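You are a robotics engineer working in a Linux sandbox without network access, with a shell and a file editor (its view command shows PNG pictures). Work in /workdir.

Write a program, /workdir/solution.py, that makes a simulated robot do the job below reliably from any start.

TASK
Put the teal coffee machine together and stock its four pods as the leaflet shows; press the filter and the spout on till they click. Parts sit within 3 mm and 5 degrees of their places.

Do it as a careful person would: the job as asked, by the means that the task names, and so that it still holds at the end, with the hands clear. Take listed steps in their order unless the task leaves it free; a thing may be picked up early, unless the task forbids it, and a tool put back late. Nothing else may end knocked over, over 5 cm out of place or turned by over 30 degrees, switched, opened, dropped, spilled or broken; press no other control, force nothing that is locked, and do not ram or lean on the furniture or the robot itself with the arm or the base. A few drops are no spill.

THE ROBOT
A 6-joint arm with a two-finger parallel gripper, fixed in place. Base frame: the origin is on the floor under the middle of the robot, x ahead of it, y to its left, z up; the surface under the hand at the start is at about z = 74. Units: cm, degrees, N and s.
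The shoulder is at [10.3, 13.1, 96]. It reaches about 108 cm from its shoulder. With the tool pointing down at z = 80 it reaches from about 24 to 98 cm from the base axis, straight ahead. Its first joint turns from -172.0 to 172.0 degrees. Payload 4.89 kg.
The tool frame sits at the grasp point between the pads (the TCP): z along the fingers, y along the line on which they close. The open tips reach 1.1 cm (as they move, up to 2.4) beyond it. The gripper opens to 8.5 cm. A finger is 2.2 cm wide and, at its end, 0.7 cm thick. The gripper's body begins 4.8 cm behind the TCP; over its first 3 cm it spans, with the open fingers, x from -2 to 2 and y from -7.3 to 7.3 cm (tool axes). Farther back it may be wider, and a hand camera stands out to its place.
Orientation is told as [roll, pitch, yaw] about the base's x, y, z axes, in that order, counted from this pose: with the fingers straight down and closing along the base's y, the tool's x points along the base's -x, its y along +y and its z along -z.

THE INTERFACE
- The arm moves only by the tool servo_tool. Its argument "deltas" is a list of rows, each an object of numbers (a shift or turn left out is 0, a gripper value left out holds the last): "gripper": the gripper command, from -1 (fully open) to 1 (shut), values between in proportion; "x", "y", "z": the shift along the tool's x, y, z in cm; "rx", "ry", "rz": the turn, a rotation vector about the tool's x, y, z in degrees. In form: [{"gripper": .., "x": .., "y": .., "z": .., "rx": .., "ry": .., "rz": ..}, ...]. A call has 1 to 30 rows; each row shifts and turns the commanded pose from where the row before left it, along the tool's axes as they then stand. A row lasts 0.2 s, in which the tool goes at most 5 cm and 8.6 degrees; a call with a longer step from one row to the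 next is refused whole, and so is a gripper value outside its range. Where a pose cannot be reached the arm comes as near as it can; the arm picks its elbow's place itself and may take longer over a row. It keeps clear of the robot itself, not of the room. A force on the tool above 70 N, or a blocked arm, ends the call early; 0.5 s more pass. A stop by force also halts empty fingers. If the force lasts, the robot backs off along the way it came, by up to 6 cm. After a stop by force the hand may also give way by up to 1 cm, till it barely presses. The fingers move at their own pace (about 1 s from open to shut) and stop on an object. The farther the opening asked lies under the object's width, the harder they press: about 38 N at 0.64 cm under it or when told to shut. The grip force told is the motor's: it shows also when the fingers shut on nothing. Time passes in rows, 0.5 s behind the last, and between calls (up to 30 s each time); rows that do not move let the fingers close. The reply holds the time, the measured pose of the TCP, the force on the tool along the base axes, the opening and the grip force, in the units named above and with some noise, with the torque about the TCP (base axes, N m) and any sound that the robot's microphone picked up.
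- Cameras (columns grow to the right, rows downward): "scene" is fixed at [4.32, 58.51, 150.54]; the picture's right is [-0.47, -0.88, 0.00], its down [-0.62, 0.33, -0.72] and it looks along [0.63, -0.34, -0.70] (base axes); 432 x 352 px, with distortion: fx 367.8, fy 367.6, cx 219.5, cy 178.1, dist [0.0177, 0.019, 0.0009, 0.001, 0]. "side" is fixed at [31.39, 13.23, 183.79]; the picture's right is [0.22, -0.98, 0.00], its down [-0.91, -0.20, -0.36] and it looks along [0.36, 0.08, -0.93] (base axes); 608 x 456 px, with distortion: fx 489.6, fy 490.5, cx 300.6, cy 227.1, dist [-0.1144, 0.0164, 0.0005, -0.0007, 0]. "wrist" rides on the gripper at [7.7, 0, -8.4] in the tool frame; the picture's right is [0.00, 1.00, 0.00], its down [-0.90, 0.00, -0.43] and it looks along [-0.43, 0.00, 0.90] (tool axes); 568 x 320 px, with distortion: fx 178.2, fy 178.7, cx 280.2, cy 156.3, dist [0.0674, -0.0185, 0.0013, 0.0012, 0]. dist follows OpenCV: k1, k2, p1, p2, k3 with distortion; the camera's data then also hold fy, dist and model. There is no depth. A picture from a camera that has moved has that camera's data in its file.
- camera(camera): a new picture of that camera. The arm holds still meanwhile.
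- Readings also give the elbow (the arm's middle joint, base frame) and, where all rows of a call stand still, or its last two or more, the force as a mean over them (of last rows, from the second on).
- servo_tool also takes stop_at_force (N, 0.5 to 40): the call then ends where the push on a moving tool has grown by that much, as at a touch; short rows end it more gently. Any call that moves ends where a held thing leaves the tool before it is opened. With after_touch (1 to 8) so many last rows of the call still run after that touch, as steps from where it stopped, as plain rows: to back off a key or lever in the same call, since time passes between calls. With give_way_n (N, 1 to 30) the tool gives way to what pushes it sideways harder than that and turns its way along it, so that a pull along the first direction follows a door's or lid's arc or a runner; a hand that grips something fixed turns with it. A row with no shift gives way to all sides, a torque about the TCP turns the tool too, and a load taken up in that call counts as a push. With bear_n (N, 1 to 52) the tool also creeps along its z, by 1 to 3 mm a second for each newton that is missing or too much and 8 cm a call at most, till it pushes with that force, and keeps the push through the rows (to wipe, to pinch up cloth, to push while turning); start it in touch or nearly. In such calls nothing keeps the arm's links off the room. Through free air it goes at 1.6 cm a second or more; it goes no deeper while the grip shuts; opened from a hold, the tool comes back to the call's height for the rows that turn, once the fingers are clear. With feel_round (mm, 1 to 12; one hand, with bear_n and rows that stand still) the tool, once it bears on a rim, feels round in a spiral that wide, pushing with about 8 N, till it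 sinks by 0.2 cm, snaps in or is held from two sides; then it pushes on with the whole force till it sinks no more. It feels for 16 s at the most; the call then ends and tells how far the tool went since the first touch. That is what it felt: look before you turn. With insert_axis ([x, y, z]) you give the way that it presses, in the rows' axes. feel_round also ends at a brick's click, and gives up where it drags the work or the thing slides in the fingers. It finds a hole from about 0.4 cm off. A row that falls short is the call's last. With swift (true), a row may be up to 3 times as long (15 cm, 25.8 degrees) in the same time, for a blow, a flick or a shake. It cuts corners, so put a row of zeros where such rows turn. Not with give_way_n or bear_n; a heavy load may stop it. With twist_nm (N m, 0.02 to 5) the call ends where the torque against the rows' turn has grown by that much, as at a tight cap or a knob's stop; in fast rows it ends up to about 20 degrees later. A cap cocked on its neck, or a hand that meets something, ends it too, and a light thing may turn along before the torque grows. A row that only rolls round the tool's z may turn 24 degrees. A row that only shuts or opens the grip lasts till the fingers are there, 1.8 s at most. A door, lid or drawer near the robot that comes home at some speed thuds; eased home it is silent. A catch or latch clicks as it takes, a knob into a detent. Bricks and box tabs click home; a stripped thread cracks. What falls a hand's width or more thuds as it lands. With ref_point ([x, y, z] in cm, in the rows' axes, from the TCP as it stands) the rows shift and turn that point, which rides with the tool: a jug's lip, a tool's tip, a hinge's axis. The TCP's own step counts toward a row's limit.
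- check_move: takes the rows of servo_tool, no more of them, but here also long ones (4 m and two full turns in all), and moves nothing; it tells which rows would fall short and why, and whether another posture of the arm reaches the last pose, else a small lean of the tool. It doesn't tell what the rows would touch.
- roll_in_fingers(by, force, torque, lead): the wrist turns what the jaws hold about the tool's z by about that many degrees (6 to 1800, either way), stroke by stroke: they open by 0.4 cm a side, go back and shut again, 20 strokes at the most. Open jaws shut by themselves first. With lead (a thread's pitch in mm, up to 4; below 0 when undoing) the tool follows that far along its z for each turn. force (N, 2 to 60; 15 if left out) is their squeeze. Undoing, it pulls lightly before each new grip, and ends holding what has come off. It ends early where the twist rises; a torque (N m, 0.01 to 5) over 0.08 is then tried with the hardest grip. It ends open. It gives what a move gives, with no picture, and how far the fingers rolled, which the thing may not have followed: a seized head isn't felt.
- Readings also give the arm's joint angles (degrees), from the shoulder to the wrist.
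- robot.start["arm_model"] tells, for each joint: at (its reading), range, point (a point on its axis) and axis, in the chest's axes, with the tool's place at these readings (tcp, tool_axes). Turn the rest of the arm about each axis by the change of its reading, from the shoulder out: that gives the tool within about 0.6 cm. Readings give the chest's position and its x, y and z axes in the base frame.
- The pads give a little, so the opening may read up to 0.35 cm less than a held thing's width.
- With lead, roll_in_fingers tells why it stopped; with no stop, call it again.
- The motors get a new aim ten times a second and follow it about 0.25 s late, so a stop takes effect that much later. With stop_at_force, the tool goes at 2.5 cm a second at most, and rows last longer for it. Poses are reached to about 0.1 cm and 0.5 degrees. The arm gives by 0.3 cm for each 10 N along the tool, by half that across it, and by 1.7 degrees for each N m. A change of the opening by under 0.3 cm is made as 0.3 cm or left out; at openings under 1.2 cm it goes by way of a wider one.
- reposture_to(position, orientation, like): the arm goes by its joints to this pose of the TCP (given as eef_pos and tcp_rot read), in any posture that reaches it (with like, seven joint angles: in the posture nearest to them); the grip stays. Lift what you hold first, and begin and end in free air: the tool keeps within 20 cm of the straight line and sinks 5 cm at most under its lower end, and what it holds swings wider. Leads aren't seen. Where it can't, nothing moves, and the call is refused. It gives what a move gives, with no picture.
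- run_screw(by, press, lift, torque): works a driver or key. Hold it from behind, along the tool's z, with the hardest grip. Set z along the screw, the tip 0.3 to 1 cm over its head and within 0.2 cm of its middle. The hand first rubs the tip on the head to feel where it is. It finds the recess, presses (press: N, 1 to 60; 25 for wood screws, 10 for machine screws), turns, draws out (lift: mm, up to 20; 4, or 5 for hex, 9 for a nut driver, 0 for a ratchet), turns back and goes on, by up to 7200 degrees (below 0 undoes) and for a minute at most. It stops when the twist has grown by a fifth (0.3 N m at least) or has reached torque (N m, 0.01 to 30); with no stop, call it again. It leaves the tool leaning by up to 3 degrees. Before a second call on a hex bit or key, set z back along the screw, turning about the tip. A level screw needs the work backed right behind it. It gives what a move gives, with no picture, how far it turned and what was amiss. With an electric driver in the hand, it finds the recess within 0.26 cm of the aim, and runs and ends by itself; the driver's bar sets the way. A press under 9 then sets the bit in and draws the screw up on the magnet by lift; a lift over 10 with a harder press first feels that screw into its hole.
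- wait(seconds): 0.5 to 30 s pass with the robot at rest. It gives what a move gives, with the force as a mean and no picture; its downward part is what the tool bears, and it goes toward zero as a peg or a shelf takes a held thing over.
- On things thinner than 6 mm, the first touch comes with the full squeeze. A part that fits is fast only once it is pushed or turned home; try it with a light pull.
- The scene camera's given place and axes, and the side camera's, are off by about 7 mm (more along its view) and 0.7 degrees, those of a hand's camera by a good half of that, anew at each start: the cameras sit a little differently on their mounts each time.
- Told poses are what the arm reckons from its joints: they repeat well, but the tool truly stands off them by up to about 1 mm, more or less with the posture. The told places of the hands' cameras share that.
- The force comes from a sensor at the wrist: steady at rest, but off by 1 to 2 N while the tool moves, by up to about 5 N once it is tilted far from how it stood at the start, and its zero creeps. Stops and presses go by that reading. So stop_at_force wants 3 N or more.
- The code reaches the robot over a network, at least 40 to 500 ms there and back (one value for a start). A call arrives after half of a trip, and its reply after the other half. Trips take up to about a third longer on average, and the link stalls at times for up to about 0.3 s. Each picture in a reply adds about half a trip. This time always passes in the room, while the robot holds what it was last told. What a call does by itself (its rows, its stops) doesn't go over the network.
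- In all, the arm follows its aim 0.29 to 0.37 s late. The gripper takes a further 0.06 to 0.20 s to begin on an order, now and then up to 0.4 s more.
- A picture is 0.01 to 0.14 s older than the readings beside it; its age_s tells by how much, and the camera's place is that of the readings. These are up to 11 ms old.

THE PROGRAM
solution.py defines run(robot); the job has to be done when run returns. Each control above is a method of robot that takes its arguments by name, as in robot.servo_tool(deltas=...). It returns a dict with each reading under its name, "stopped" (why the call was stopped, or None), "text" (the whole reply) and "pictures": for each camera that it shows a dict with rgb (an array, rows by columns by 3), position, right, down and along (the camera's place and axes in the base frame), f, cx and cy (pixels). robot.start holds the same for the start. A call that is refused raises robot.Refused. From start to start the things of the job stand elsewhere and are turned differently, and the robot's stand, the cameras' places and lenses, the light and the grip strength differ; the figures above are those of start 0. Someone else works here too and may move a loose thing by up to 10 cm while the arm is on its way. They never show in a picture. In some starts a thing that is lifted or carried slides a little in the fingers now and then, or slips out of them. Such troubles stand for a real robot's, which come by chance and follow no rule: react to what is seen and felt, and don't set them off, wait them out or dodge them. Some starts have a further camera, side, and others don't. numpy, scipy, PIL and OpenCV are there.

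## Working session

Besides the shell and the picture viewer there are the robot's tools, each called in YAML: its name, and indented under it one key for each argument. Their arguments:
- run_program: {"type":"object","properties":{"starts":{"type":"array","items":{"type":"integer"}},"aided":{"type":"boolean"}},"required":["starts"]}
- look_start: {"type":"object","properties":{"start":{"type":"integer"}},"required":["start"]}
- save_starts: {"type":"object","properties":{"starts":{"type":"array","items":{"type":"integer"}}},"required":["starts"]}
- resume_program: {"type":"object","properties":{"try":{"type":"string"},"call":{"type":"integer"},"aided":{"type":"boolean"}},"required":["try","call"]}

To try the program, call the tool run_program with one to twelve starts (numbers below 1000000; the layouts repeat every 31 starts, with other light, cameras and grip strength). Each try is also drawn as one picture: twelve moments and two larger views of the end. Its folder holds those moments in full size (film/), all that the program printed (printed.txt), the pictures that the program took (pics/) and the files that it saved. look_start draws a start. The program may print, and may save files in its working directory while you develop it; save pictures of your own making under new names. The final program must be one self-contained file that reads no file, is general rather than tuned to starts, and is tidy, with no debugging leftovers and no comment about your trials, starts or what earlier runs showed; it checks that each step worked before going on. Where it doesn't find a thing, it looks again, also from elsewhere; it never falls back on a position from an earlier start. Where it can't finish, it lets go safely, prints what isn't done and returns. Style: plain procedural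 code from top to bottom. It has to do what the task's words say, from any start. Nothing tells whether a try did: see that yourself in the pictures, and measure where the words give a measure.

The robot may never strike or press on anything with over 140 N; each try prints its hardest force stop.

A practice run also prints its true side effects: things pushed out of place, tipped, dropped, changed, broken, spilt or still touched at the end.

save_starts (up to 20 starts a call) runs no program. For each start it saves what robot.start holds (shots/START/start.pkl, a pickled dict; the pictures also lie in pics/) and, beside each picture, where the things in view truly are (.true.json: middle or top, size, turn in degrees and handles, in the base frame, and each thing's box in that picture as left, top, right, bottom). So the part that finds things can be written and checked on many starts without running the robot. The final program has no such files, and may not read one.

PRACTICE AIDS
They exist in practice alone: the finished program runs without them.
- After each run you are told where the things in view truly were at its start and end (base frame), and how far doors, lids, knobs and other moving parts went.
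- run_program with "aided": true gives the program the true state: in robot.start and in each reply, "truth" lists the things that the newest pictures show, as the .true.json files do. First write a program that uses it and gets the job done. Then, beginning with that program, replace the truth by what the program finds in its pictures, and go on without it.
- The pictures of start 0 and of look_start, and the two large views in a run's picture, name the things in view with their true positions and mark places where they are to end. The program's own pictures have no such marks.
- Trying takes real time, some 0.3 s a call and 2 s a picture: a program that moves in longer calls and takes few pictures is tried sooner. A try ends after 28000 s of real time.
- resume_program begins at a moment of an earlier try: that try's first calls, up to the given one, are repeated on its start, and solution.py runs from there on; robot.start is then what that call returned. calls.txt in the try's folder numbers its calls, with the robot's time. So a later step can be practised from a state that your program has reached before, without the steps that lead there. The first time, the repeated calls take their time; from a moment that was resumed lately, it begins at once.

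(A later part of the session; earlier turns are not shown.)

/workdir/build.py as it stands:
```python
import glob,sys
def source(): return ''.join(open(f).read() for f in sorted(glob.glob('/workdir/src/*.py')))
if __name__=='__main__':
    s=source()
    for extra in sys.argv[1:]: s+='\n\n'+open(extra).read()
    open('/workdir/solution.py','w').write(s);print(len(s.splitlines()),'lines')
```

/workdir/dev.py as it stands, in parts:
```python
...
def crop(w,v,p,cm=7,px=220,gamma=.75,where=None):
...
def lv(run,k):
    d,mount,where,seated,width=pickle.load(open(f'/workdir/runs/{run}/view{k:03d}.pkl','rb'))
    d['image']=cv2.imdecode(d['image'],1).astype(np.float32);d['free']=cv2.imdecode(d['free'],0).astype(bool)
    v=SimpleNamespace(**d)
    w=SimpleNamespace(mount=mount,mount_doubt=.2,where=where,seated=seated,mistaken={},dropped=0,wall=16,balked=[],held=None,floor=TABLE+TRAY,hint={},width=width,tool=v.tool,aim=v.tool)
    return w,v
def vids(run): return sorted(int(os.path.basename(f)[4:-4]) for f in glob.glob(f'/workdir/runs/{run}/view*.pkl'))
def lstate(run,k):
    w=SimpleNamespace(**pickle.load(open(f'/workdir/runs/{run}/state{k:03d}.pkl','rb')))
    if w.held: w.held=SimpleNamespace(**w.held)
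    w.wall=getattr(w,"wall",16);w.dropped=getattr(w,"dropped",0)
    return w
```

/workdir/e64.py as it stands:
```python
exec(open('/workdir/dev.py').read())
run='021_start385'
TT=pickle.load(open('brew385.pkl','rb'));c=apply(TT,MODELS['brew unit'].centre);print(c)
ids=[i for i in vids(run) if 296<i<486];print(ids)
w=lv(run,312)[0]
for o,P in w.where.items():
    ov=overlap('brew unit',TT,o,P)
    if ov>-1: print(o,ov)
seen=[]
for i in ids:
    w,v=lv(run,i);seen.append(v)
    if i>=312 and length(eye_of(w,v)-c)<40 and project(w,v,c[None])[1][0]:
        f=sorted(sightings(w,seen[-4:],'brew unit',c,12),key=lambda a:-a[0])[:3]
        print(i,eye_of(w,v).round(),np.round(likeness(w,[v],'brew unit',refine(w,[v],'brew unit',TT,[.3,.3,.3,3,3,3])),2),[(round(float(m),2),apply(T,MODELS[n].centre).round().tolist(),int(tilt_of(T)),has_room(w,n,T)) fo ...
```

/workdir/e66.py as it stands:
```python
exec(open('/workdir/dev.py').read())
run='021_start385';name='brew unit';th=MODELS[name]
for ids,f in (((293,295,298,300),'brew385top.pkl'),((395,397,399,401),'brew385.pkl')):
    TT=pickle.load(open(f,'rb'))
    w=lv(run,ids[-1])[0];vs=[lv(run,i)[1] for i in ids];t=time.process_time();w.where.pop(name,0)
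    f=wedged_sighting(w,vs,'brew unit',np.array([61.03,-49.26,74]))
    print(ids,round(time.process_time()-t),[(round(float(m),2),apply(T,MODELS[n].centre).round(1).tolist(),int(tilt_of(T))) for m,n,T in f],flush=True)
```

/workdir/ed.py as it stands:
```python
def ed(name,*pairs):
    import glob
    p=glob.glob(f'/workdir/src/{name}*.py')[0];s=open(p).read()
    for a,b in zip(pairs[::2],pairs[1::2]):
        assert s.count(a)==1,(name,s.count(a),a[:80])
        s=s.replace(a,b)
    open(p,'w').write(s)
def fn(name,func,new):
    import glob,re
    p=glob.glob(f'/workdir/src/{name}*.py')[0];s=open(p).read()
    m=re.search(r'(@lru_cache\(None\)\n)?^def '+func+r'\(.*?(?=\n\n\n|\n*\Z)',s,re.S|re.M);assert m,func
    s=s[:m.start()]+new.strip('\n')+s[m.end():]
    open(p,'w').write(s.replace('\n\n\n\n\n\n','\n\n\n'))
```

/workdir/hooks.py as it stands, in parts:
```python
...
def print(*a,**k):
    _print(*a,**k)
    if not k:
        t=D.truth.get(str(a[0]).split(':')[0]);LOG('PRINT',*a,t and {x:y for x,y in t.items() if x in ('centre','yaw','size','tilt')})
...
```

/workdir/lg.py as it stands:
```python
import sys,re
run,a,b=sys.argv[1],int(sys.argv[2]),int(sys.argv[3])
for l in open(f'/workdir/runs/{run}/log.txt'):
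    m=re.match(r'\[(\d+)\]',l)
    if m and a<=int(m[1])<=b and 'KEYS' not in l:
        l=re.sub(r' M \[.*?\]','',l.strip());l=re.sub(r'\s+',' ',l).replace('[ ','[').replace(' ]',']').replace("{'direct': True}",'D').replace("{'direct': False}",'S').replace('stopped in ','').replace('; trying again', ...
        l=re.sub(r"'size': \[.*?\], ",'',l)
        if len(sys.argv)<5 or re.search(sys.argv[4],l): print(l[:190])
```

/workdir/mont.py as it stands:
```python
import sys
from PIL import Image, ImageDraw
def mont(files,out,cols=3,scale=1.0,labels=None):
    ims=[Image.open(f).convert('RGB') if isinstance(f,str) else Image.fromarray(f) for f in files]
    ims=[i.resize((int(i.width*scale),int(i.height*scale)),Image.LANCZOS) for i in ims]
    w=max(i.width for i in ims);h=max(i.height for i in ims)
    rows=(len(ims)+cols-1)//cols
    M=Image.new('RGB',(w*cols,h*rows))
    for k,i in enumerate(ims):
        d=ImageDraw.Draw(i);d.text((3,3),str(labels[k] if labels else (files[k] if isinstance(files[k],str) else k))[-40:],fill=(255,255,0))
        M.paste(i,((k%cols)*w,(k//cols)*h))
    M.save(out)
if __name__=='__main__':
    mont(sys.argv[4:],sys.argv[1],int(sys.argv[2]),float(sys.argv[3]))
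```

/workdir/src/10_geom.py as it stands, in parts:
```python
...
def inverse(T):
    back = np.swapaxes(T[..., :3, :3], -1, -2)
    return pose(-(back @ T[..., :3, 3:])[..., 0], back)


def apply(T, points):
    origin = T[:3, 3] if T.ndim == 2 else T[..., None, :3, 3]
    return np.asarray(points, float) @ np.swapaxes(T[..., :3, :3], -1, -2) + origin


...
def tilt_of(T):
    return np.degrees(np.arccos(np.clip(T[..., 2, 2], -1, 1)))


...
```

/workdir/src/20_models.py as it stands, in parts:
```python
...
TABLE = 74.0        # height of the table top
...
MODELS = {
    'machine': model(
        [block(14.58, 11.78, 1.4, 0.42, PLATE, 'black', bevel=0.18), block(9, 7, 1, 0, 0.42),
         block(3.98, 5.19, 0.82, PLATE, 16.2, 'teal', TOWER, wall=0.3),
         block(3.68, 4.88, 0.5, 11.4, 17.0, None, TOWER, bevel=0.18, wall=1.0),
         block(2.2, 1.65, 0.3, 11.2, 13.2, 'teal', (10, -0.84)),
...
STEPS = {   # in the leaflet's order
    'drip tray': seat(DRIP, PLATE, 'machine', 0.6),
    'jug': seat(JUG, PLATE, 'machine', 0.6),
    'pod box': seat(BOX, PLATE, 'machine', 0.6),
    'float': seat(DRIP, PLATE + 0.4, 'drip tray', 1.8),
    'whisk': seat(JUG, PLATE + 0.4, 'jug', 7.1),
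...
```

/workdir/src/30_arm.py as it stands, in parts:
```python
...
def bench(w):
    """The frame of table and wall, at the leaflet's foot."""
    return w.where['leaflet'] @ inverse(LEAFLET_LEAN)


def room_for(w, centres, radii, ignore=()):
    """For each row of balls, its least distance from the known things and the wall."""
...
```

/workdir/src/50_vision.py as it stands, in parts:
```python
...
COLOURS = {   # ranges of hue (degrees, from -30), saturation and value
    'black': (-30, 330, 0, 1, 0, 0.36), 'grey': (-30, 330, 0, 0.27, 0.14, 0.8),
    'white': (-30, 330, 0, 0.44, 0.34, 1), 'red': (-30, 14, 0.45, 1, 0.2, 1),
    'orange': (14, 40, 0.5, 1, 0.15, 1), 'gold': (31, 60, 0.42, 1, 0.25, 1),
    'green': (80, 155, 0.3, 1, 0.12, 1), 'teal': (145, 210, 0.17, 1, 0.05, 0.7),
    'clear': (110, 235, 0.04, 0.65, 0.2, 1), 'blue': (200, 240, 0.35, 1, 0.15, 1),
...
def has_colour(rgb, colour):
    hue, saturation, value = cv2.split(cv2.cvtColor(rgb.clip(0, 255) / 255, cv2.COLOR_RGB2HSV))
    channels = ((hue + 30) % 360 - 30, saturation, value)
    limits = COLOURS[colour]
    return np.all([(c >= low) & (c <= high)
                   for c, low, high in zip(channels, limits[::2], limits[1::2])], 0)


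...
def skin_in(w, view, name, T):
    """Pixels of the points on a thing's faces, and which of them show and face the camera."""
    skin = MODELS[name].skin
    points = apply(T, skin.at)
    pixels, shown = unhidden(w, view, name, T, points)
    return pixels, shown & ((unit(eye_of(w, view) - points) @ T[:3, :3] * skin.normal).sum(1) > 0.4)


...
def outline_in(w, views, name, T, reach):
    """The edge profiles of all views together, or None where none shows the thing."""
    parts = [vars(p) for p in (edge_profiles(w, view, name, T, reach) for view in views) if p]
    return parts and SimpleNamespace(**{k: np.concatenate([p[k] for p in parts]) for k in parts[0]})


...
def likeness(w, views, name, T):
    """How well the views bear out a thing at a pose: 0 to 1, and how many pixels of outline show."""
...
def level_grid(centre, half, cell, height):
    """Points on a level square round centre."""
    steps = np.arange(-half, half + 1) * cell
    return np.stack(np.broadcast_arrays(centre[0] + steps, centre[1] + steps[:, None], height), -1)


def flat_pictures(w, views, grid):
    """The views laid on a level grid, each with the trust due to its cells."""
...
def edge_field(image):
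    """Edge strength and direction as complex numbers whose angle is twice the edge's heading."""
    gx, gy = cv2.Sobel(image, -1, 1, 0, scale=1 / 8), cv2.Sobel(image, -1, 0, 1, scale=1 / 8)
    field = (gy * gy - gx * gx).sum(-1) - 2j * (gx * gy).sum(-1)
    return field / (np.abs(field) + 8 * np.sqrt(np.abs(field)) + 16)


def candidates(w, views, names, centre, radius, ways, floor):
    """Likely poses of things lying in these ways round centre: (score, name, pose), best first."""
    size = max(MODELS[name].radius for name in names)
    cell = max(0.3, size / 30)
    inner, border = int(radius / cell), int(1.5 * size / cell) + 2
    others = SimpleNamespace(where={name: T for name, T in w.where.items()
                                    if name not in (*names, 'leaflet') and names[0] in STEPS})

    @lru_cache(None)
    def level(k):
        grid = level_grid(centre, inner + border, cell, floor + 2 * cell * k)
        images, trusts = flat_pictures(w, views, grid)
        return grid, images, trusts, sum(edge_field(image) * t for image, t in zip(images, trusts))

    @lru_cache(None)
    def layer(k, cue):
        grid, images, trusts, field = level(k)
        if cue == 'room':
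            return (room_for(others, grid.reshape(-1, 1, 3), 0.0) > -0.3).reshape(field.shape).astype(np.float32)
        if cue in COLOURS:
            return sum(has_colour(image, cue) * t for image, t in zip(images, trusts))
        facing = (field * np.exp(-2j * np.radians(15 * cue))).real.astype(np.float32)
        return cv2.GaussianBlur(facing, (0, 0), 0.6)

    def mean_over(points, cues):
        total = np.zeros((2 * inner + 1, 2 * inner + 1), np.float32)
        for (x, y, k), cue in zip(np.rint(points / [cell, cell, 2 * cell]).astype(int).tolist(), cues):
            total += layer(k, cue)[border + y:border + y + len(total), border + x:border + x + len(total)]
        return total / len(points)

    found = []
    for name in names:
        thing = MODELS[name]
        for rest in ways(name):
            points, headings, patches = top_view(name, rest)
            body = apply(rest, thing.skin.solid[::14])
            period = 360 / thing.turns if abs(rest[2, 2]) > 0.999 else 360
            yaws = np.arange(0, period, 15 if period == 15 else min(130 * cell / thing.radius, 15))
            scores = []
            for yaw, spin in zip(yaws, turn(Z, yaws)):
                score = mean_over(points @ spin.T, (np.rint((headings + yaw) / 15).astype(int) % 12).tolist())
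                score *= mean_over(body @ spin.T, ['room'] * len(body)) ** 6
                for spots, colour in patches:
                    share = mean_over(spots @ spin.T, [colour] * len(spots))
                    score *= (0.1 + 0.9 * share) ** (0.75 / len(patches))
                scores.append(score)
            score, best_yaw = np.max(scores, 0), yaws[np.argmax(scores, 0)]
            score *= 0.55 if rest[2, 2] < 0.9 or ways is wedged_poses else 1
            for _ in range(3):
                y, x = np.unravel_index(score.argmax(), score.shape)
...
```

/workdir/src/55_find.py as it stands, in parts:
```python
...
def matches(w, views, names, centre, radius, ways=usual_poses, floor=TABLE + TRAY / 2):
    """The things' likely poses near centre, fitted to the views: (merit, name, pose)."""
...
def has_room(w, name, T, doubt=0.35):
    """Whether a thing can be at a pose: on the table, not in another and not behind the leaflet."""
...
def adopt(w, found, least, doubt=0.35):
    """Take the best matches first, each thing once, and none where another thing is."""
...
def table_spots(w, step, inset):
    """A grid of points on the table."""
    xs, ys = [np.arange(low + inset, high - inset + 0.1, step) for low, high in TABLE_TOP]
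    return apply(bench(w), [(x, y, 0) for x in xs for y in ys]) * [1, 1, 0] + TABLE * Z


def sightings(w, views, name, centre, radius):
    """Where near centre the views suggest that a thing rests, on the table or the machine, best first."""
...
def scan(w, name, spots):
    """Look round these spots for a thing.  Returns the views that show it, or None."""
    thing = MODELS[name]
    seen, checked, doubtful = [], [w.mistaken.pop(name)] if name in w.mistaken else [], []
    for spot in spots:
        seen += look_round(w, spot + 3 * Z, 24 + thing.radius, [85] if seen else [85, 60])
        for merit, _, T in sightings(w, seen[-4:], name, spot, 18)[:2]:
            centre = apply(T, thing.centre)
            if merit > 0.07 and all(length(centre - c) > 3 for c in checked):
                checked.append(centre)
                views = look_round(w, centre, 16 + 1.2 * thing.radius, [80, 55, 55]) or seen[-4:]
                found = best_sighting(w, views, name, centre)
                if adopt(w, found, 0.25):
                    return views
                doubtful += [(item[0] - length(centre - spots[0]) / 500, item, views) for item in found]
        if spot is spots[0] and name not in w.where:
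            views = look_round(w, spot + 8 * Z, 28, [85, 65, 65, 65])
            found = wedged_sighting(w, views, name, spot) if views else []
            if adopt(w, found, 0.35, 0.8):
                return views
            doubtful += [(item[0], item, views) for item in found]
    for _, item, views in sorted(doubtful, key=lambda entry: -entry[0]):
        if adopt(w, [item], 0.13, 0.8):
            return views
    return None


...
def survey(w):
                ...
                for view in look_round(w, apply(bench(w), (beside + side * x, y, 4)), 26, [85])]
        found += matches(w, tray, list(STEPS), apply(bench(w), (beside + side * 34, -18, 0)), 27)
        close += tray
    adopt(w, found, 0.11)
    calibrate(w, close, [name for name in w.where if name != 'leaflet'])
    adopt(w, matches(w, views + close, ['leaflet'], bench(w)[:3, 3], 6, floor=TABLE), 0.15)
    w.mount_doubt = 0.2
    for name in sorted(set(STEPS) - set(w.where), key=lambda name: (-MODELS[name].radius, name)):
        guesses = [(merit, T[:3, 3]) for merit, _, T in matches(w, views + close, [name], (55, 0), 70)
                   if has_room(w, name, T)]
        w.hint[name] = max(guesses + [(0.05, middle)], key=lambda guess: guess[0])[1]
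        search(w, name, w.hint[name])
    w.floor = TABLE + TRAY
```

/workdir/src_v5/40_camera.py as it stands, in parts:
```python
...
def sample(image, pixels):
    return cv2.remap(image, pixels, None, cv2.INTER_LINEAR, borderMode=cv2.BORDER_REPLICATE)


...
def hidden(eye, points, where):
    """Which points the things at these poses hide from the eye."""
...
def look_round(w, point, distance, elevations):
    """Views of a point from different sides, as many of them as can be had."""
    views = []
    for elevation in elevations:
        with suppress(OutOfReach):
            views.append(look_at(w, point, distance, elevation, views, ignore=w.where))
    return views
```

```bash
cd /workdir && cat runs/022_start386/printed.txt | tail -5; ls -la runs/022_start386 runs/022_start397 runs/022_start386/pics | head -50; python3 lg.py 022_start403 222 385; python3 lg.py 022_start395 205 250 | head -30
```

```text
runs/022_start386:
total 3592
drwxr-xr-x   4 agent agent   4096 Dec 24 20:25 .
drwxr-xr-x 119 agent agent   4096 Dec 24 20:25 ..
drwxr-xr-x   2 agent agent   4096 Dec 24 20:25 .link
drwxr-xr-x   2 agent agent   4096 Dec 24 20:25 pics
-rw-r--r--   1 agent agent      0 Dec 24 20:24 printed.txt
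-rw-r--r--   1 agent agent  99737 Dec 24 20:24 solution.py
-rw-r--r--   1 agent agent 210251 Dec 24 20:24 view003.pkl
-rw-r--r--   1 agent agent 233946 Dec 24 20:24 view005.pkl
-rw-r--r--   1 agent agent 238175 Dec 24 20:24 view007.pkl
-rw-r--r--   1 agent agent 224215 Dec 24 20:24 view009.pkl
-rw-r--r--   1 agent agent 260322 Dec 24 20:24 view011.pkl
-rw-r--r--   1 agent agent 229133 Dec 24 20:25 view013.pkl
-rw-r--r--   1 agent agent 257350 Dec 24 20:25 view015.pkl
-rw-r--r--   1 agent agent 227427 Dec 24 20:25 view017.pkl
-rw-r--r--   1 agent agent 250760 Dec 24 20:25 view019.pkl
-rw-r--r--   1 agent agent 254060 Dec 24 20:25 view021.pkl
-rw-r--r--   1 agent agent 226274 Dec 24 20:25 view023.pkl
-rw-r--r--   1 agent agent 215755 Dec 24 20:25 view025.pkl
-rw-r--r--   1 agent agent 225524 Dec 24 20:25 view027.pkl
-rw-r--r--   1 agent agent 233476 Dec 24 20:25 view029.pkl
-rw-r--r--   1 agent agent 235053 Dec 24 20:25 view031.pkl

runs/022_start386/pics:
total 4140
drwxr-xr-x 2 agent agent   4096 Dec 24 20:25 .
drwxr-xr-x 4 agent agent   4096 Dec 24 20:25 ..
-rw-r--r-- 1 agent agent    271 Jan  1  1970 000_scene.json
-rw-r--r-- 1 agent agent 242183 Jan  1  1970 000_scene.png
-rw-r--r-- 1 agent agent    273 Jan  1  1970 000_side.json
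-rw-r--r-- 1 agent agent 416758 Jan  1  1970 000_side.png
-rw-r--r-- 1 agent agent    266 Jan  1  1970 000_wrist.json
-rw-r--r-- 1 agent agent 219334 Jan  1  1970 000_wrist.png
-rw-r--r-- 1 agent agent    275 Jan  1  1970 004_wrist.json
-rw-r--r-- 1 agent agent 201489 Jan  1  1970 004_wrist.png
-rw-r--r-- 1 agent agent    269 Jan  1  1970 006_wrist.json
-rw-r--r-- 1 agent agent 218969 Jan  1  1970 006_wrist.png
-rw-r--r-- 1 agent agent    274 Jan  1  1970 009_wrist.json
-rw-r--r-- 1 agent agent 222526 Jan  1  1970 009_wrist.png
-rw-r--r-- 1 agent agent    275 Jan  1  1970 012_wrist.json
-rw-r--r-- 1 agent agent 208629 Jan  1  1970 012_wrist.png
-rw-r--r-- 1 agent agent    274 Jan  1  1970 015_wrist.json
-rw-r--r-- 1 agent agent 230835 Jan  1  1970 015_wrist.png
-rw-r--r-- 1 agent agent    272 Jan  1  1970 018_wrist.json
-rw-r--r-- 1 agent agent 216842 Jan  1  1970 018_wrist.png
-rw-r--r-- 1 agent agent    275 Jan  1  1970 021_wrist.json
-rw-r--r-- 1 agent agent 230076 Jan  1  1970 021_wrist.png
-rw-r--r-- 1 agent agent    274 Jan  1  1970 024_wrist.json
-rw-r--r-- 1 agent agent 210102 Jan  1  1970 024_wrist.png
[222] hold [0.01 0. -0.01 0.01 0.02 -0.04] [0.78 235.75] w 1.4 err [-0.1 -0.1 -0.11] yaw -0.1
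[222] machine True [-0.01 -0. 0.03 0.06 0.04 0.02] [0.62 2077.36] err [0. 0.01 -0.] yaw 0.1
[225] 3 stop_at=5 F [-0.8, -0.1, 1.2] w 1.4 at [0.06 0.04 -0.11] | row 3: FORCE
[225] let go at [0.06 0.04 -0.11] tilt 0.3 F [-0.8, -0.1, 1.2]
[230] machine True [-0.01 -0.02 0.01 0.01 -0.02 -0.1] [0.72 1895.47] err [0.03 0.01 0.01] yaw -0.0
[230] sits True seen [0.02 -0.02 0.01 -0.95 2.9 -0.72] TRUE off seat [0.08 -0.04 -0.04]
[230] ===== tank clock 671.1 real 2425
[232] confirm True [0.7 560.6] moved [-0.12 -0.02 0.17] z 74.47 err [-0.04 -0.08 0.07] yaw -0.0
[232] plan D cost 5.0 width 5.8 skew 0 tcp [0. -4.06 13.27] pick tilt 38 put tilt 38 cpu 2.1
[235] confirm True [0.72 665.65] moved [0. -0.03 0.04] z 74.52 err [-0.04 -0.12 0.12] yaw -0.0
[240] picked w 5.8 held-plan [0.04 0.04 0.08 0.39 0.23 0.13] err [0.87 1. 2.2] yaw 0.8
[243] 10 stop_at=9 F [-3.1, 0.8, -1.8] w 5.8 at [0.03 -0.19 2.97] | row 9: FORCE
[243] PRINT tank: the arm was stopped on its way (row 9: the force on the tool changed by as much as was asked; the commanded pose now lies on the row's line, as far along as the tool got) {
[246] machine True [0.07 0.03 0.01 -0.02 0.02 0.19] [0.52 2261.08] err [-0.04 0.05 0.02] yaw 0.1
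[250] 14 F [-1.1, 0.0, -0.9] w 0.31 at [38. 7.39 4.3] | row 8: the held thing left the tool
[251] PRINT tank: the tank slipped out of the fingers {'centre': [40.6, 32.1, 81.9], 'yaw': 17.0, 'tilt': 7}
[255] machine True [-0.05 -0.01 -0.05 0.01 0.03 -0.07] [0.65 2301.82] err [0. 0.02 -0.03] yaw 0.1
[255] ===== tank clock 752.7 real 2497
[255] search tank [32.15 40.81 93.05] {}
[267] search -> tank True [39.94 31.59 74.88] tilt 7.0 [0.73 1572.84]
[267] plan D cost 1.1 width 5.8 skew 0 tcp [0. -0. 13.38] pick tilt 7 put tilt 0 cpu 0.1
[271] confirm True [0.72 667.07] moved [0.01 -0.05 0.] z 74.88 err [-0.05 0.03 -0.07] yaw 0.1
[276] picked w 5.85 held-plan [-0.07 0.05 0.09 0.04 -0.44 0.18] err [-0.17 0.03 1.92] yaw -0.9
[278] 9 stop_at=9 F [-0.4, 0.3, 0.2] w 5.85 at [0.01 -0.07 2.7] | row 8: FORCE
[278] PRINT tank: the arm was stopped on its way (row 8: the force on the tool changed by as much as was asked; the commanded pose now lies on the row's line, as far along as the tool got) {
[281] machine True [0.02 -0.01 0.01 -0.09 0.08 0.04] [0.45 2293.49] err [-0.02 0.04 -0.02] yaw 0.1
[290] hold [-0.1 0.01 1.87 -0.11 1.39 -0.23] [0.56 576.62] w 5.85 err [-0.27 0.01 0.06] yaw -0.6
[291] 11 stop_at=4 F [-0.5, 0.3, -1.5] w 5.85 at [45.36 21.45 -1.87] | row 6: FORCE
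[291] let go at [45.36 21.45 -1.87] tilt 0.6 F [-0.5, 0.3, -1.5]
[293] ===== tank clock 876.5 real 2604
[295] confirm True [0.79 533.79] moved [0.53 0.02 -0.16] z 74.07 err [-0.06 0.1 0.07] yaw -0.5
[295] plan D cost 1.0 width 5.8 skew 0 tcp [0. -0. 13.38] pick tilt 0 put tilt 0 cpu 0.1
[298] confirm True [0.78 667.8] moved [0.06 -0.07 -0.04] z 74.02 err [-0.03 0.04 0.02] yaw -0.5
[303] picked w 5.8 held-plan [-0.16 0.04 0.04 -0.1 0.22 -0.03] err [-0.02 0.02 -0.03] yaw 0.4
[303] PRINT tank: there is no way to the place of the tank {'centre': [22.0, 33.3, 84.0], 'yaw': 0.0, 'tilt': 0}
[307] machine True [-0.01 -0.04 -0.01 -0.02 -0.06 -0.11] [0.49 2324.04] err [0.02 0.05 -0.03] yaw 0.0
[316] hold [0.02 0.01 0. -0.08 -0.05 0.01] [0.54 568.01] w 5.8 err [-0.09 -0.09 0.] yaw -0.3
[317] 26 stop_at=4 F [-0.2, 0.3, -1.5] w 5.8 at [45.45 21.72 -2.08] | row 22: FORCE
[317] let go at [45.45 21.72 -2.08] tilt 0.3 F [-0.2, 0.3, -1.5]
[319] ===== tank clock 957.9 real 2684
[321] confirm True [0.74 546.73] moved [0.09 0.03 0.09] z 74.12 err [0.02 -0.1 0.12] yaw -0.2
[321] plan D cost 1.0 width 5.8 skew 0 tcp [0. -0. 13.38] pick tilt 0 put tilt 0 cpu 0.1
[325] confirm True [0.72 666.18] moved [-0.07 0.06 -0.12] z 74.0 err [-0.07 0. 0.] yaw -0.0
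[330] picked w 5.8 held-plan [-0.06 0.05 0.03 0.47 0.23 0.12] err [-0.06 -0. -0.05] yaw 0.1
[330] PRINT tank: there is no way to the place of the tank {'centre': [21.3, 33.5, 84.0], 'yaw': -150.0, 'tilt': 0}
[334] machine True [-0.02 0.02 0.03 -0.02 0. 0.] [0.49 2295.17] err [0.01 0.02 -0.01] yaw 0.0
[335] 30 F [-1.3, 0.7, 0.3] w 4.73 at [36.55 4.1 2.62] | row 30: the held thing left the tool
[336] PRINT tank: the tank slipped out of the fingers {'centre': [42.2, 37.3, 81.4], 'yaw': 179.0, 'tilt': 0}
[339] machine True [0.04 0.03 -0.05 0.03 -0.01 0.07] [0.66 2329.56] err [-0.03 0.04 -0.06] yaw 0.1
[339] ===== tank clock 1027.8 real 2755
[339] search tank [41.43 33.65 91.48] {}
[350] search -> tank True [42.14 37.24 74.3] tilt 0.0 [0.72 1568.]
[350] plan D cost 1.0 width 5.8 skew 0 tcp [0. -0. 13.38] pick tilt 0 put tilt 0 cpu 0.1
[353] confirm True [0.6 667.47] moved [0.03 0. 0.01] z 74.31 err [-0.03 -0.03 -0.09] yaw -0.8
[358] picked w 5.8 held-plan [0.02 0.06 -0.02 0.03 0.16 -0.36] err [-0.11 -0.04 -0.04] yaw -0.4
[361] hold [-0.01 -0.02 -0. 0.06 -0.06 -0.06] [0.69 552.18] w 5.8 err [-0.05 0.11 -0.03] yaw 0.1
[361] machine True [0.05 -0.06 0.06 0.05 0.01 0.03] [0.45 1937.27] err [-0.01 0.12 0.] yaw 0.1
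[363] 15 stop_at=5 F [-0.5, 0.4, 0.5] w 5.8 at [-0.06 0.03 0.01] | row 15: FORCE
[363] let go at [-0.06 0.03 0.01] tilt 0.0 F [-0.5, 0.4, 0.5]
[368] machine True [-0.03 0.07 -0.01 0.03 -0.15 -0.18] [0.51 1800.53] err [-0.03 0.03 -0.01] yaw -0.1
[368] sits True seen [0.02 -0.07 0.02 -0.43 -0.32 0.06] TRUE off seat [-0.06 -0.08 0.02]
[368] ===== filter clock 1115.2 real 2841
[370] confirm True [0.78 233.44] moved [0. -0.03 -0.02] z 73.95
[370] plan D cost 8.4 width 1.4 skew 0 tcp [0. -0.79 13.84] pick tilt 37 put tilt 38 cpu 1.8
[373] confirm True [0.73 372.98] moved [-0.02 0.03 -0.01] z 73.94
[378] picked w 1.4 held-plan [0.01 0.02 0.04 0.18 0.26 0.18]
[382] hold [0.06 0.02 0.03 -0.15 -1.31 0.11] [0.77 410.09] w 1.4
[382] machine True [-0.1 -0.03 -0.02 0.01 0.03 0.06] [0.4 982.74] err [0.06 -0.02 -0.03] yaw -0.0
[207] 3 stop_at=5 F [0.9, -0.3, 0.8] w 1.39 at [0.09 0.03 -0.11] | row 3: FORCE
[207] let go at [0.09 0.03 -0.11] tilt 0.2 F [0.9, -0.3, 0.8]
[212] machine True [0.05 0.05 0. -0.03 0.01 -0.05] [0.67 1817.64] err [0.03 0.1 0.06] yaw -0.2
[212] sits True seen [0.06 -0.03 0. -0.18 2.27 -0.42] TRUE off seat [0.08 -0.13 -0.13]
[212] ===== tank clock 591.7 real 2348
[214] confirm True [0.59 499.83] moved [-0.06 0.04 0.11] z 74.57 err [0.02 0.06 0.17] yaw -0.1
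[214] plan D cost 3.2 width 5.8 skew 0 tcp [0. -0.45 13.78] pick tilt 30 put tilt 30 cpu 2.2
[217] confirm True [0.64 669.64] moved [-0.01 -0.06 -0.02] z 74.55 err [0.03 -0.01 0.15] yaw 0.1
[222] picked w 5.81 held-plan [0.05 0.04 0.01 0.18 0.06 0.26] err [0.05 -0.02 0.16] yaw -0.1
[222] PRINT tank: there is no way to the place of the tank {'centre': [104.4, 0.4, 84.4], 'yaw': -45.0, 'tilt': 1}
[226] machine True [0.03 -0. 0.09 -0.03 0.07 -0.05] [0.48 2285.75] err [0.06 0.07 0.15] yaw -0.2
[234] hold [0.01 0.01 -0.06 0.01 0.72 -0.02] [0.77 354.5] w 5.81 err [-0.08 0.09 0.22] yaw -0.6
[235] 27 stop_at=4 F [1.2, -1.4, 1.3] w 5.81 at [9.52 -31.62 -2.05] | row 23: FORCE
[235] let go at [9.52 -31.62 -2.05] tilt 0.5 F [1.2, -1.4, 1.3]
[237] ===== tank clock 673.1 real 2423
[239] confirm True [0.59 561.86] moved [0.13 -0.11 -0.06] z 74.17 err [0.05 0.01 0.17] yaw -0.7
[239] plan D cost 1.0 width 5.8 skew 0 tcp [0. -0. 13.38] pick tilt 0 put tilt 0 cpu 0.2
[242] confirm True [0.6 652.38] moved [-0.02 0.04 -0.12] z 74.05 err [0.01 0.08 0.05] yaw -0.6
[247] picked w 5.81 held-plan [0.04 0.05 -0.02 0.09 -0.23 -0.46] err [-0.03 0.05 0.13] yaw -0.3
```

```bash
cd /workdir && free -m; dmesg 2>/dev/null | tail -5; cat /sys/fs/cgroup/memory.max /sys/fs/cgroup/memory.peak /sys/fs/cgroup/memory.events 2>/dev/null; ls -la runs/022_start386/.link; export OMP_NUM_THREADS=1; cat > e74.py <<'E'
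exec(open('/workdir/dev.py').read())
import resource
mem=lambda:resource.getrusage(0).ru_maxrss//1024
print('loaded',mem())
run='022_start386';ids=vids(run)
W=[lv(run,i) for i in ids[:15]];w=W[-1][0];V=[v for _,v in W];w.where={}
matches(w,V[:3],['machine'],(55,0),70,floor=TABLE);print('machine',mem())
w=lv(run,31)[0];middle=apply(w.where['machine'],4*Z);beside=apply(inverse(bench(w)),middle)[0];found=[]
for side,tray in ((-1,V[7:11]),(1,V[11:15])):
    found+=matches(w,tray,list(STEPS),apply(bench(w),(beside+side*34,-18,0)),27)
adopt(w,found,.11);print('trays',mem(),set(STEPS)-set(w.where));t=time.time()
f=matches(w,V,['spout'],(55,0),70);print('guess',mem(),time.time()-t,[(round(m,2),T[:3,3].round().tolist(),has_room(w,n,T)) for m,n,T in f])
E
python3 e74.py
```

```text
               total        used        free      shared  buff/cache   available
Mem:            3984         388        3204          13         646        3596
Swap:              0           0           0
total 272
drwxr-xr-x 2 agent agent 4096 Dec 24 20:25 .
drwxr-xr-x 4 agent agent 4096 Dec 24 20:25 ..
-rw-r--r-- 1 agent agent 3721 Jan  1  1970 answer0
-rw-r--r-- 1 agent agent 3144 Jan  1  1970 answer1
-rw-r--r-- 1 agent agent 3156 Jan  1  1970 answer10
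-rw-r--r-- 1 agent agent 2269 Jan  1  1970 answer11
-rw-r--r-- 1 agent agent 3156 Jan  1  1970 answer12
-rw-r--r-- 1 agent agent 2269 Jan  1  1970 answer13
-rw-r--r-- 1 agent agent 3158 Jan  1  1970 answer14
-rw-r--r-- 1 agent agent 2269 Jan  1  1970 answer15
-rw-r--r-- 1 agent agent 3146 Jan  1  1970 answer16
-rw-r--r-- 1 agent agent 2269 Jan  1  1970 answer17
-rw-r--r-- 1 agent agent 3150 Jan  1  1970 answer18
-rw-r--r-- 1 agent agent 2269 Jan  1  1970 answer19
-rw-r--r-- 1 agent agent 3160 Jan  1  1970 answer2
-rw-r--r-- 1 agent agent 3144 Jan  1  1970 answer20
-rw-r--r-- 1 agent agent 2269 Jan  1  1970 answer21
-rw-r--r-- 1 agent agent 3148 Jan  1  1970 answer22
-rw-r--r-- 1 agent agent 2269 Jan  1  1970 answer23
-rw-r--r-- 1 agent agent 3146 Jan  1  1970 answer24
-rw-r--r-- 1 agent agent 2269 Jan  1  1970 answer25
-rw-r--r-- 1 agent agent 3136 Jan  1  1970 answer26
-rw-r--r-- 1 agent agent 2269 Jan  1  1970 answer27
-rw-r--r-- 1 agent agent 3150 Jan  1  1970 answer28
-rw-r--r-- 1 agent agent 2269 Jan  1  1970 answer29
-rw-r--r-- 1 agent agent 2269 Jan  1  1970 answer3
-rw-r--r-- 1 agent agent 3154 Jan  1  1970 answer30
-rw-r--r-- 1 agent agent 2269 Jan  1  1970 answer31
-rw-r--r-- 1 agent agent 3152 Jan  1  1970 answer4
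-rw-r--r-- 1 agent agent 2269 Jan  1  1970 answer5
-rw-r--r-- 1 agent agent 3152 Jan  1  1970 answer6
-rw-r--r-- 1 agent agent 2269 Jan  1  1970 answer7
-rw-r--r-- 1 agent agent 3146 Jan  1  1970 answer8
-rw-r--r-- 1 agent agent 2269 Jan  1  1970 answer9
-rw-r--r-- 1 agent agent  477 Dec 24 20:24 call1
-rw-r--r-- 1 agent agent 3205 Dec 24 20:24 call10
-rw-r--r-- 1 agent agent   62 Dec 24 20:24 call11
-rw-r--r-- 1 agent agent 3516 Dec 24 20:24 call12
-rw-r--r-- 1 agent agent   62 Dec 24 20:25 call13
-rw-r--r-- 1 agent agent 3304 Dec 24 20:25 call14
-rw-r--r-- 1 agent agent   62 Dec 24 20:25 call15
-rw-r--r-- 1 agent agent 1850 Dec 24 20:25 call16
-rw-r--r-- 1 agent agent   62 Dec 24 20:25 call17
-rw-r--r-- 1 agent agent 1633 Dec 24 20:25 call18
-rw-r--r-- 1 agent agent   62 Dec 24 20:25 call19
-rw-r--r-- 1 agent agent 4170 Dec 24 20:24 call2
-rw-r--r-- 1 agent agent 1529 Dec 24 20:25 call20
-rw-r--r-- 1 agent agent   62 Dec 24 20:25 call21
-rw-r--r-- 1 agent agent 1592 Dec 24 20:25 call22
-rw-r--r-- 1 agent agent   62 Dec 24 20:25 call23
-rw-r--r-- 1 agent agent 4459 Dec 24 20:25 call24
-rw-r--r-- 1 agent agent   62 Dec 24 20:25 call25
-rw-r--r-- 1 agent agent 1517 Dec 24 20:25 call26
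-rw-r--r-- 1 agent agent   62 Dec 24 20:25 call27
-rw-r--r-- 1 agent agent 2169 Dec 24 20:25 call28
-rw-r--r-- 1 agent agent   62 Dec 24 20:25 call29
-rw-r--r-- 1 agent agent   62 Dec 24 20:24 call3
-rw-r--r-- 1 agent agent 1546 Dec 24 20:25 call30
-rw-r--r-- 1 agent agent   62 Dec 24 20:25 call31
-rw-r--r-- 1 agent agent 2303 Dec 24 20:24 call4
-rw-r--r-- 1 agent agent   62 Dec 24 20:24 call5
-rw-r--r-- 1 agent agent 2296 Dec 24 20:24 call6
-rw-r--r-- 1 agent agent   62 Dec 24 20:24 call7
-rw-r--r-- 1 agent agent 2555 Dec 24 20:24 call8
-rw-r--r-- 1 agent agent   62 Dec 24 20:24 call9
-rw-r--r-- 1 agent agent    5 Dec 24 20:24 pid
-rw-r--r-- 1 agent agent    0 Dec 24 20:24 up
loaded 88
machine 258
trays 355 {'spout'}
guess 1461 12.305006980895996 [(np.float64(0.25), [84.0, 5.0, 76.0], False), (np.float64(0.19), [84.0, 8.0, 75.0], False), (np.float64(0.22), [84.0, 8.0, 76.0], False), (np.float64(0.22), [86.0, 10.0, 75.0], False), (np.float64(0.15), [84.0, 5.0, 75.0], False), (np.float64(0.31), [87.0, 5.0, 75.0], False)]
```

```bash
cd /workdir && export OMP_NUM_THREADS=1 && cat > p.py <<'E'
from ed import *
ed('50','''    others = SimpleNamespace(where={name: T for name, T in w.where.items()
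                                    if name not in (*names, 'leaflet') and names[0] in STEPS})

    @lru_cache(None)
    def level(k):
        grid = level_grid(centre, inner + border, cell, floor + 2 * cell * k)
        images, trusts = flat_pictures(w, views, grid)
        return grid, images, trusts, sum(edge_field(image) * t for image, t in zip(images, trusts))

    @lru_cache(None)
    def layer(k, cue):
        grid, images, trusts, field = level(k)
        if cue == 'room':
            return (room_for(others, grid.reshape(-1, 1, 3), 0.0) > -0.3).reshape(field.shape).astype(np.float32)
        if cue in COLOURS:
            return sum(has_colour(image, cue) * t for image, t in zip(images, trusts))
''','''    others = {name: T for name, T in w.where.items() if name not in (*names, 'leaflet') and names[0] in STEPS}

    def grid(k):
        return level_grid(centre, inner + border, cell, floor + 2 * cell * k)

    @lru_cache(None)
    def level(k):
        flats = list(zip(*flat_pictures(w, views, grid(k))))
        field = sum(edge_field(image) * t for image, t in flats).astype(np.complex64)
        return [(np.uint8(image), np.float16(t)) for image, t in flats], field

    @lru_cache(None)
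    def layer(k, cue):
        flats, field = level(k)
        if cue == 'uncovered':
            return ~hidden(np.r_[centre[:2], 900], grid(k).reshape(-1, 3), others).reshape(field.shape)
        if cue in COLOURS:
            return sum(has_colour(np.float32(image), cue) * np.float32(t) for image, t in flats)
''',
"            body = apply(rest, thing.skin.solid[::14])\n","            body = apply(rest, 0.8 * thing.skin.solid[::14] + 0.2 * thing.centre)\n",
"['room'] * len(body)","['uncovered'] * len(body)")
ed('55','''        guesses = [(merit, T[:3, 3]) for merit, _, T in matches(w, views + close, [name], (55, 0), 70)
                   if has_room(w, name, T)]
''','''        guesses = [(merit, T[:3, 3]) for spot in table_spots(w, 30, 8)
                   for merit, _, T in matches(w, views + close, [name], spot, 16) if has_room(w, name, T)]
''',
"        seen += look_round(w, spot + 3 * Z, 24 + thing.radius, [85] if seen else [85, 60])\n",
"        seen = seen[-3:] + look_round(w, spot + 3 * Z, 24 + thing.radius, [85] if seen else [85, 60])\n",
"sightings(w, seen[-4:], name, spot, 18)","sightings(w, seen, name, spot, 18)","[80, 55, 55]) or seen[-4:]","[80, 55, 55]) or seen")
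E
python3 p.py; sed -i 's/^f=matches(w,V,\[.spout.\],(55,0),70);/f=sorted([a for s in table_spots(w,30,8) for a in matches(w,V,["spout"],s,16) if has_room(w,*a[1:])],key=lambda a:-a[0])[:5];/' e74.py; python3 e74.py;  python3 e64.py | tail -n +5 | head -8 & python3 e66.py; wait
```

```text
loaded 88
machine 214
trays 250 {'spout'}
guess 250 12.825631618499756 [(np.float64(0.09), [48.0, 40.0, 77.0], True), (np.float64(0.04), [48.0, 40.0, 75.0], True), (np.float64(0.0), [112.0, 35.0, 75.0], True), (np.float64(0.0), [112.0, 35.0, 76.0], True), (np.float64(0.0), [110.0, 35.0, 76.0], True)]
312 [ 60. -56. 106.] [  0.51 241.88] [(0.13, [60.0, -57.0, 77.0], 84, False), (0.1, [60.0, -57.0, 80.0], 136, True), (0.1, [60.0, -56.0, 77.0], 134, True)]
314 [ 77. -40. 106.] [ 0.52 80.83] [(0.14, [60.0, -57.0, 77.0], 83, False), (0.13, [60.0, -57.0, 78.0], 85, True), (0.12, [60.0, -56.0, 77.0], 134, False)]
316 [ 77. -57. 106.] [  0.48 171.9 ] [(0.15, [60.0, -57.0, 77.0], 81, False), (0.14, [60.0, -57.0, 78.0], 85, True), (0.12, [60.0, -57.0, 80.0], 136, True)]
318 [ 45. -43. 106.] [  0.62 179.36] [(0.19, [60.0, -57.0, 78.0], 79, False), (0.17, [60.0, -57.0, 78.0], 82, True), (0.12, [61.0, -56.0, 77.0], 176, False)]
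320 [ 44. -56. 106.] [  0.47 312.9 ] [(0.1, [60.0, -57.0, 79.0], 85, True), (0.09, [60.0, -56.0, 78.0], 178, True), (0.08, [58.0, -56.0, 78.0], 137, False)]
324 [ 61. -73. 106.] [  0.51 298.25] [(0.14, [60.0, -57.0, 78.0], 81, False), (0.11, [60.0, -56.0, 77.0], 174, False), (0.1, [60.0, -57.0, 79.0], 89, True)]
330 [ 74. -75. 106.] [  0.41 187.8 ] [(0.14, [60.0, -57.0, 78.0], 87, True), (0.11, [60.0, -57.0, 77.0], 85, False), (0.1, [61.0, -58.0, 80.0], 178, True)]
332 [ 44. -77. 106.] [  0.58 286.46] [(0.1, [60.0, -57.0, 79.0], 86, True), (0.08, [54.0, -69.0, 80.0], 178, True), (0.06, [63.0, -67.0, 80.0], 179, True)]
(293, 295, 298, 300) 69 [(1.0, [61.2, -49.8, 94.0], 9), (1.0, [61.2, -49.8, 94.0], 9), (1.0, [61.2, -49.8, 94.0], 9)]
(395, 397, 399, 401) 70 [(0.14, [60.5, -56.5, 76.5], 168), (0.19, [60.3, -57.1, 77.7], 77), (0.19, [60.3, -57.1, 77.7], 77)]
```

```bash
cd /workdir && export OMP_NUM_THREADS=1 && cat > e75.py <<'E'
exec(open('/workdir/dev.py').read())
run='022_start386';ids=vids(run)
W=[lv(run,i) for i in ids[:15]];w=W[-1][0];V=[v for _,v in W]
middle=apply(w.where['machine'],4*Z);beside=apply(inverse(bench(w)),middle)[0];found=[]
for side,tray in ((-1,V[7:11]),(1,V[11:15])):
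    f=matches(w,tray,list(STEPS),apply(bench(w),(beside+side*34,-18,0)),27);found+=f
    print([(round(m,2),apply(T,MODELS[n].centre).round(1).tolist(),int(tilt_of(T)),np.round(likeness(w,tray,n,T),2).tolist()) for m,n,T in f if n=='spout'])
    print([(round(float(m),2),apply(T,MODELS[n].centre).round(1).tolist(),int(tilt_of(T))) for m,n,T in candidates(w,tray,['spout'],apply(bench(w),(beside+side*34,-18,0)),27,usual_poses,TABLE+.2)[:12]])
w2=lstate('017_start355',min(int(f[-7:-4]) for f in glob.glob('runs/017_start355/state*')));T=w2.where['spout'];print(T,apply(T,MODELS['spout'].centre))
mont([crop(w,v,np.array([48,40,76.]),12,300,.7) for v in V[7:11]],'v/a.png',4)
E
python3 e75.py; grep -n -i spout runs/017_start355/log.txt | head -5 | cut -c1-200
```

```text
[(np.float64(0.05), [48.2, 40.7, 75.6], 2, [0.18, 822.89]), (np.float64(0.1), [48.1, 40.1, 76.3], 179, [0.29, 1202.78]), (np.float64(0.05), [48.2, 40.7, 75.6], 1, [0.18, 824.46]), (np.float64(0.01), [65.5, 62.3, 77.7], 78, [0.18, 26.49]), (np.float64(0.02), [63.3, 62.5, 76.8], 2, [0.09, 131.75]), (np.float64(0.01), [66.5, 63.2, 76.7], 0, [0.2, 15.14])]
[(0.13, [48.2, 40.3, 75.7], 10), (0.12, [48.2, 40.3, 76.2], 179), (0.11, [47.9, 40.6, 76.6], 0), (0.11, [65.6, 62.2, 77.8], 77), (0.1, [63.2, 62.2, 76.6], 0), (0.1, [66.5, 63.1, 76.6], 0), (0.1, [61.1, 42.4, 75.8], 75), (0.09, [59.6, 40.9, 75.8], 75), (0.09, [72.5, 56.2, 75.7], 10), (0.09, [64.4, 62.2, 75.7], 10), (0.09, [57.8, 39.1, 75.8], 75), (0.09, [64.4, 61.3, 77.7], 63)]
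[(np.float64(0.22), [83.6, 7.9, 76.4], 9, [0.38, 531.23]), (np.float64(0.23), [83.7, 4.8, 76.9], 1, [0.39, 518.69]), (np.float64(0.23), [83.6, 7.7, 76.8], 0, [0.4, 536.15]), (np.float64(0.22), [83.8, 4.8, 76.6], 6, [0.38, 523.96]), (np.float64(0.21), [85.6, 10.2, 75.7], 13, [0.37, 517.01]), (np.float64(0.27), [86.5, 5.0, 77.4], 8, [0.48, 579.81])]
[(0.36, [83.7, 8.2, 75.7], 10), (0.35, [83.7, 4.6, 76.6], 0), (0.35, [83.7, 7.9, 76.6], 0), (0.34, [83.7, 4.6, 75.7], 10), (0.33, [85.5, 10.3, 75.7], 10), (0.32, [87.0, 4.9, 76.6], 0), (0.16, [83.7, 8.2, 76.2], 179), (0.15, [83.4, 10.6, 75.8], 75), (0.14, [84.9, 9.7, 76.2], 179), (0.14, [84.9, 9.1, 77.7], 63), (0.14, [83.4, 7.6, 77.7], 63), (0.14, [83.7, 7.9, 75.8], 75)]
1:[31]   search spout [83.91  4.88 75.65] {}
2:[116]   search -> spout True [48.03 40.16 77.19] tilt 179.0 [  0.46 968.57]
200:[825] ===== spout clock 2137.5 real 2092
207:[846] PRINT spout: the spout is no longer where it was; trying again None
209:[849] ===== spout clock 2202.1 real 2146Traceback (most recent call last):
  File "/workdir/e75.py", line 9, in <module>
    w2=lstate('017_start355',min(int(f[-7:-4]) for f in glob.glob('runs/017_start355/state*')));T=w2.where['spout'];print(T,apply(T,MODELS['spout'].centre))
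  File "<string>", line 58, in lstate
FileNotFoundError: [Errno 2] No such file or directory: '/workdir/runs/017_start355/state006.pkl'
```

View /workdir/v/a.png

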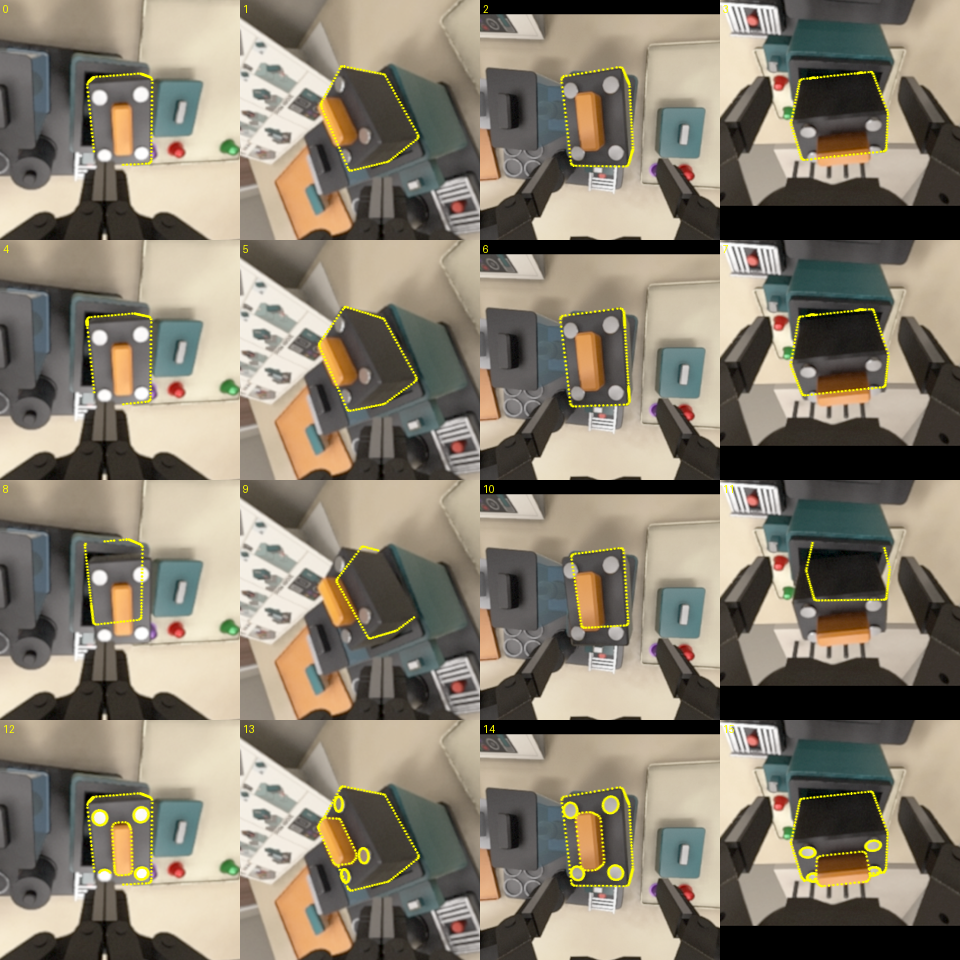

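```bash
cd /workdir && export OMP_NUM_THREADS=1 && cat > e75.py <<'E'
exec(open('/workdir/dev.py').read())
out=[]
for run in ('022_start386','017_start355'):
    ids=vids(run)
    W=[lv(run,i) for i in ids[:15]];w=W[-1][0];V=[v for _,v in W][7:11]
    f=matches(w,V,['spout'],np.array([48,40,74.]),3);m,_,T=max(f,key=lambda a:a[0]);print(m,T[:3,3],tilt_of(T),likeness(w,V,'spout',T))
    s=outline_in(w,V,'spout',T,3);print('edges',np.average(s.ridge[:,5:8].max(1),weights=s.weight))
    sk=MODELS['spout'].skin
    for v in V:
        px,sh=skin_in(w,v,'spout',T);c=sample(v.image,px[None,sh&(sk.colour=='teal')]);print(c.shape,np.median(c[0],0),has_colour(c,'teal').mean(),np.median(cv2.cvtColor(c/255,cv2.COLOR_RGB2HSV)[0],0))
    out+=[crop(w,v,np.array([48,40,76.]),8,300,.7,{'spout':T} if k%2 else {}) for k,v in enumerate(V)]
mont(out,'v/a.png',4)
E
python3 e75.py
```

```text
0.10122158034514943 [48.13 40.1  77.18] 179.88643136091164 (np.float64(0.2715432673611451), np.float64(1199.7334665814801))
edges 0.6099884991446013
(1, 9, 3) [104.25  91.25  87.72] 0.0 [20.9   0.11  0.41]
(1, 9, 3) [34.8  31.19 32.72] 0.0 [21.    0.1   0.14]
(1, 12, 3) [32.19 32.35 30.61] 0.16666666666666666 [46.65  0.19  0.13]
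(1, 17, 3) [99.36 87.42 88.75] 0.0 [16.74  0.15  0.4 ]
0.10196532004779862 [48.2  40.03 77.13] 179.52023802066518 (np.float64(0.28649122811017796), np.float64(1189.6792414355834))
edges 0.61390977452181
(1, 9, 3) [108.6  106.    97.85] 0.0 [37.21  0.09  0.43]
(1, 9, 3) [46.37 48.75 49.06] 0.0 [160.99   0.09   0.19]
(1, 12, 3) [45.16 43.33 41.47] 0.25 [37.35  0.19  0.18]
(1, 15, 3) [83.5  90.42 81.68] 0.06666666666666667 [193.58   0.11   0.37]
```

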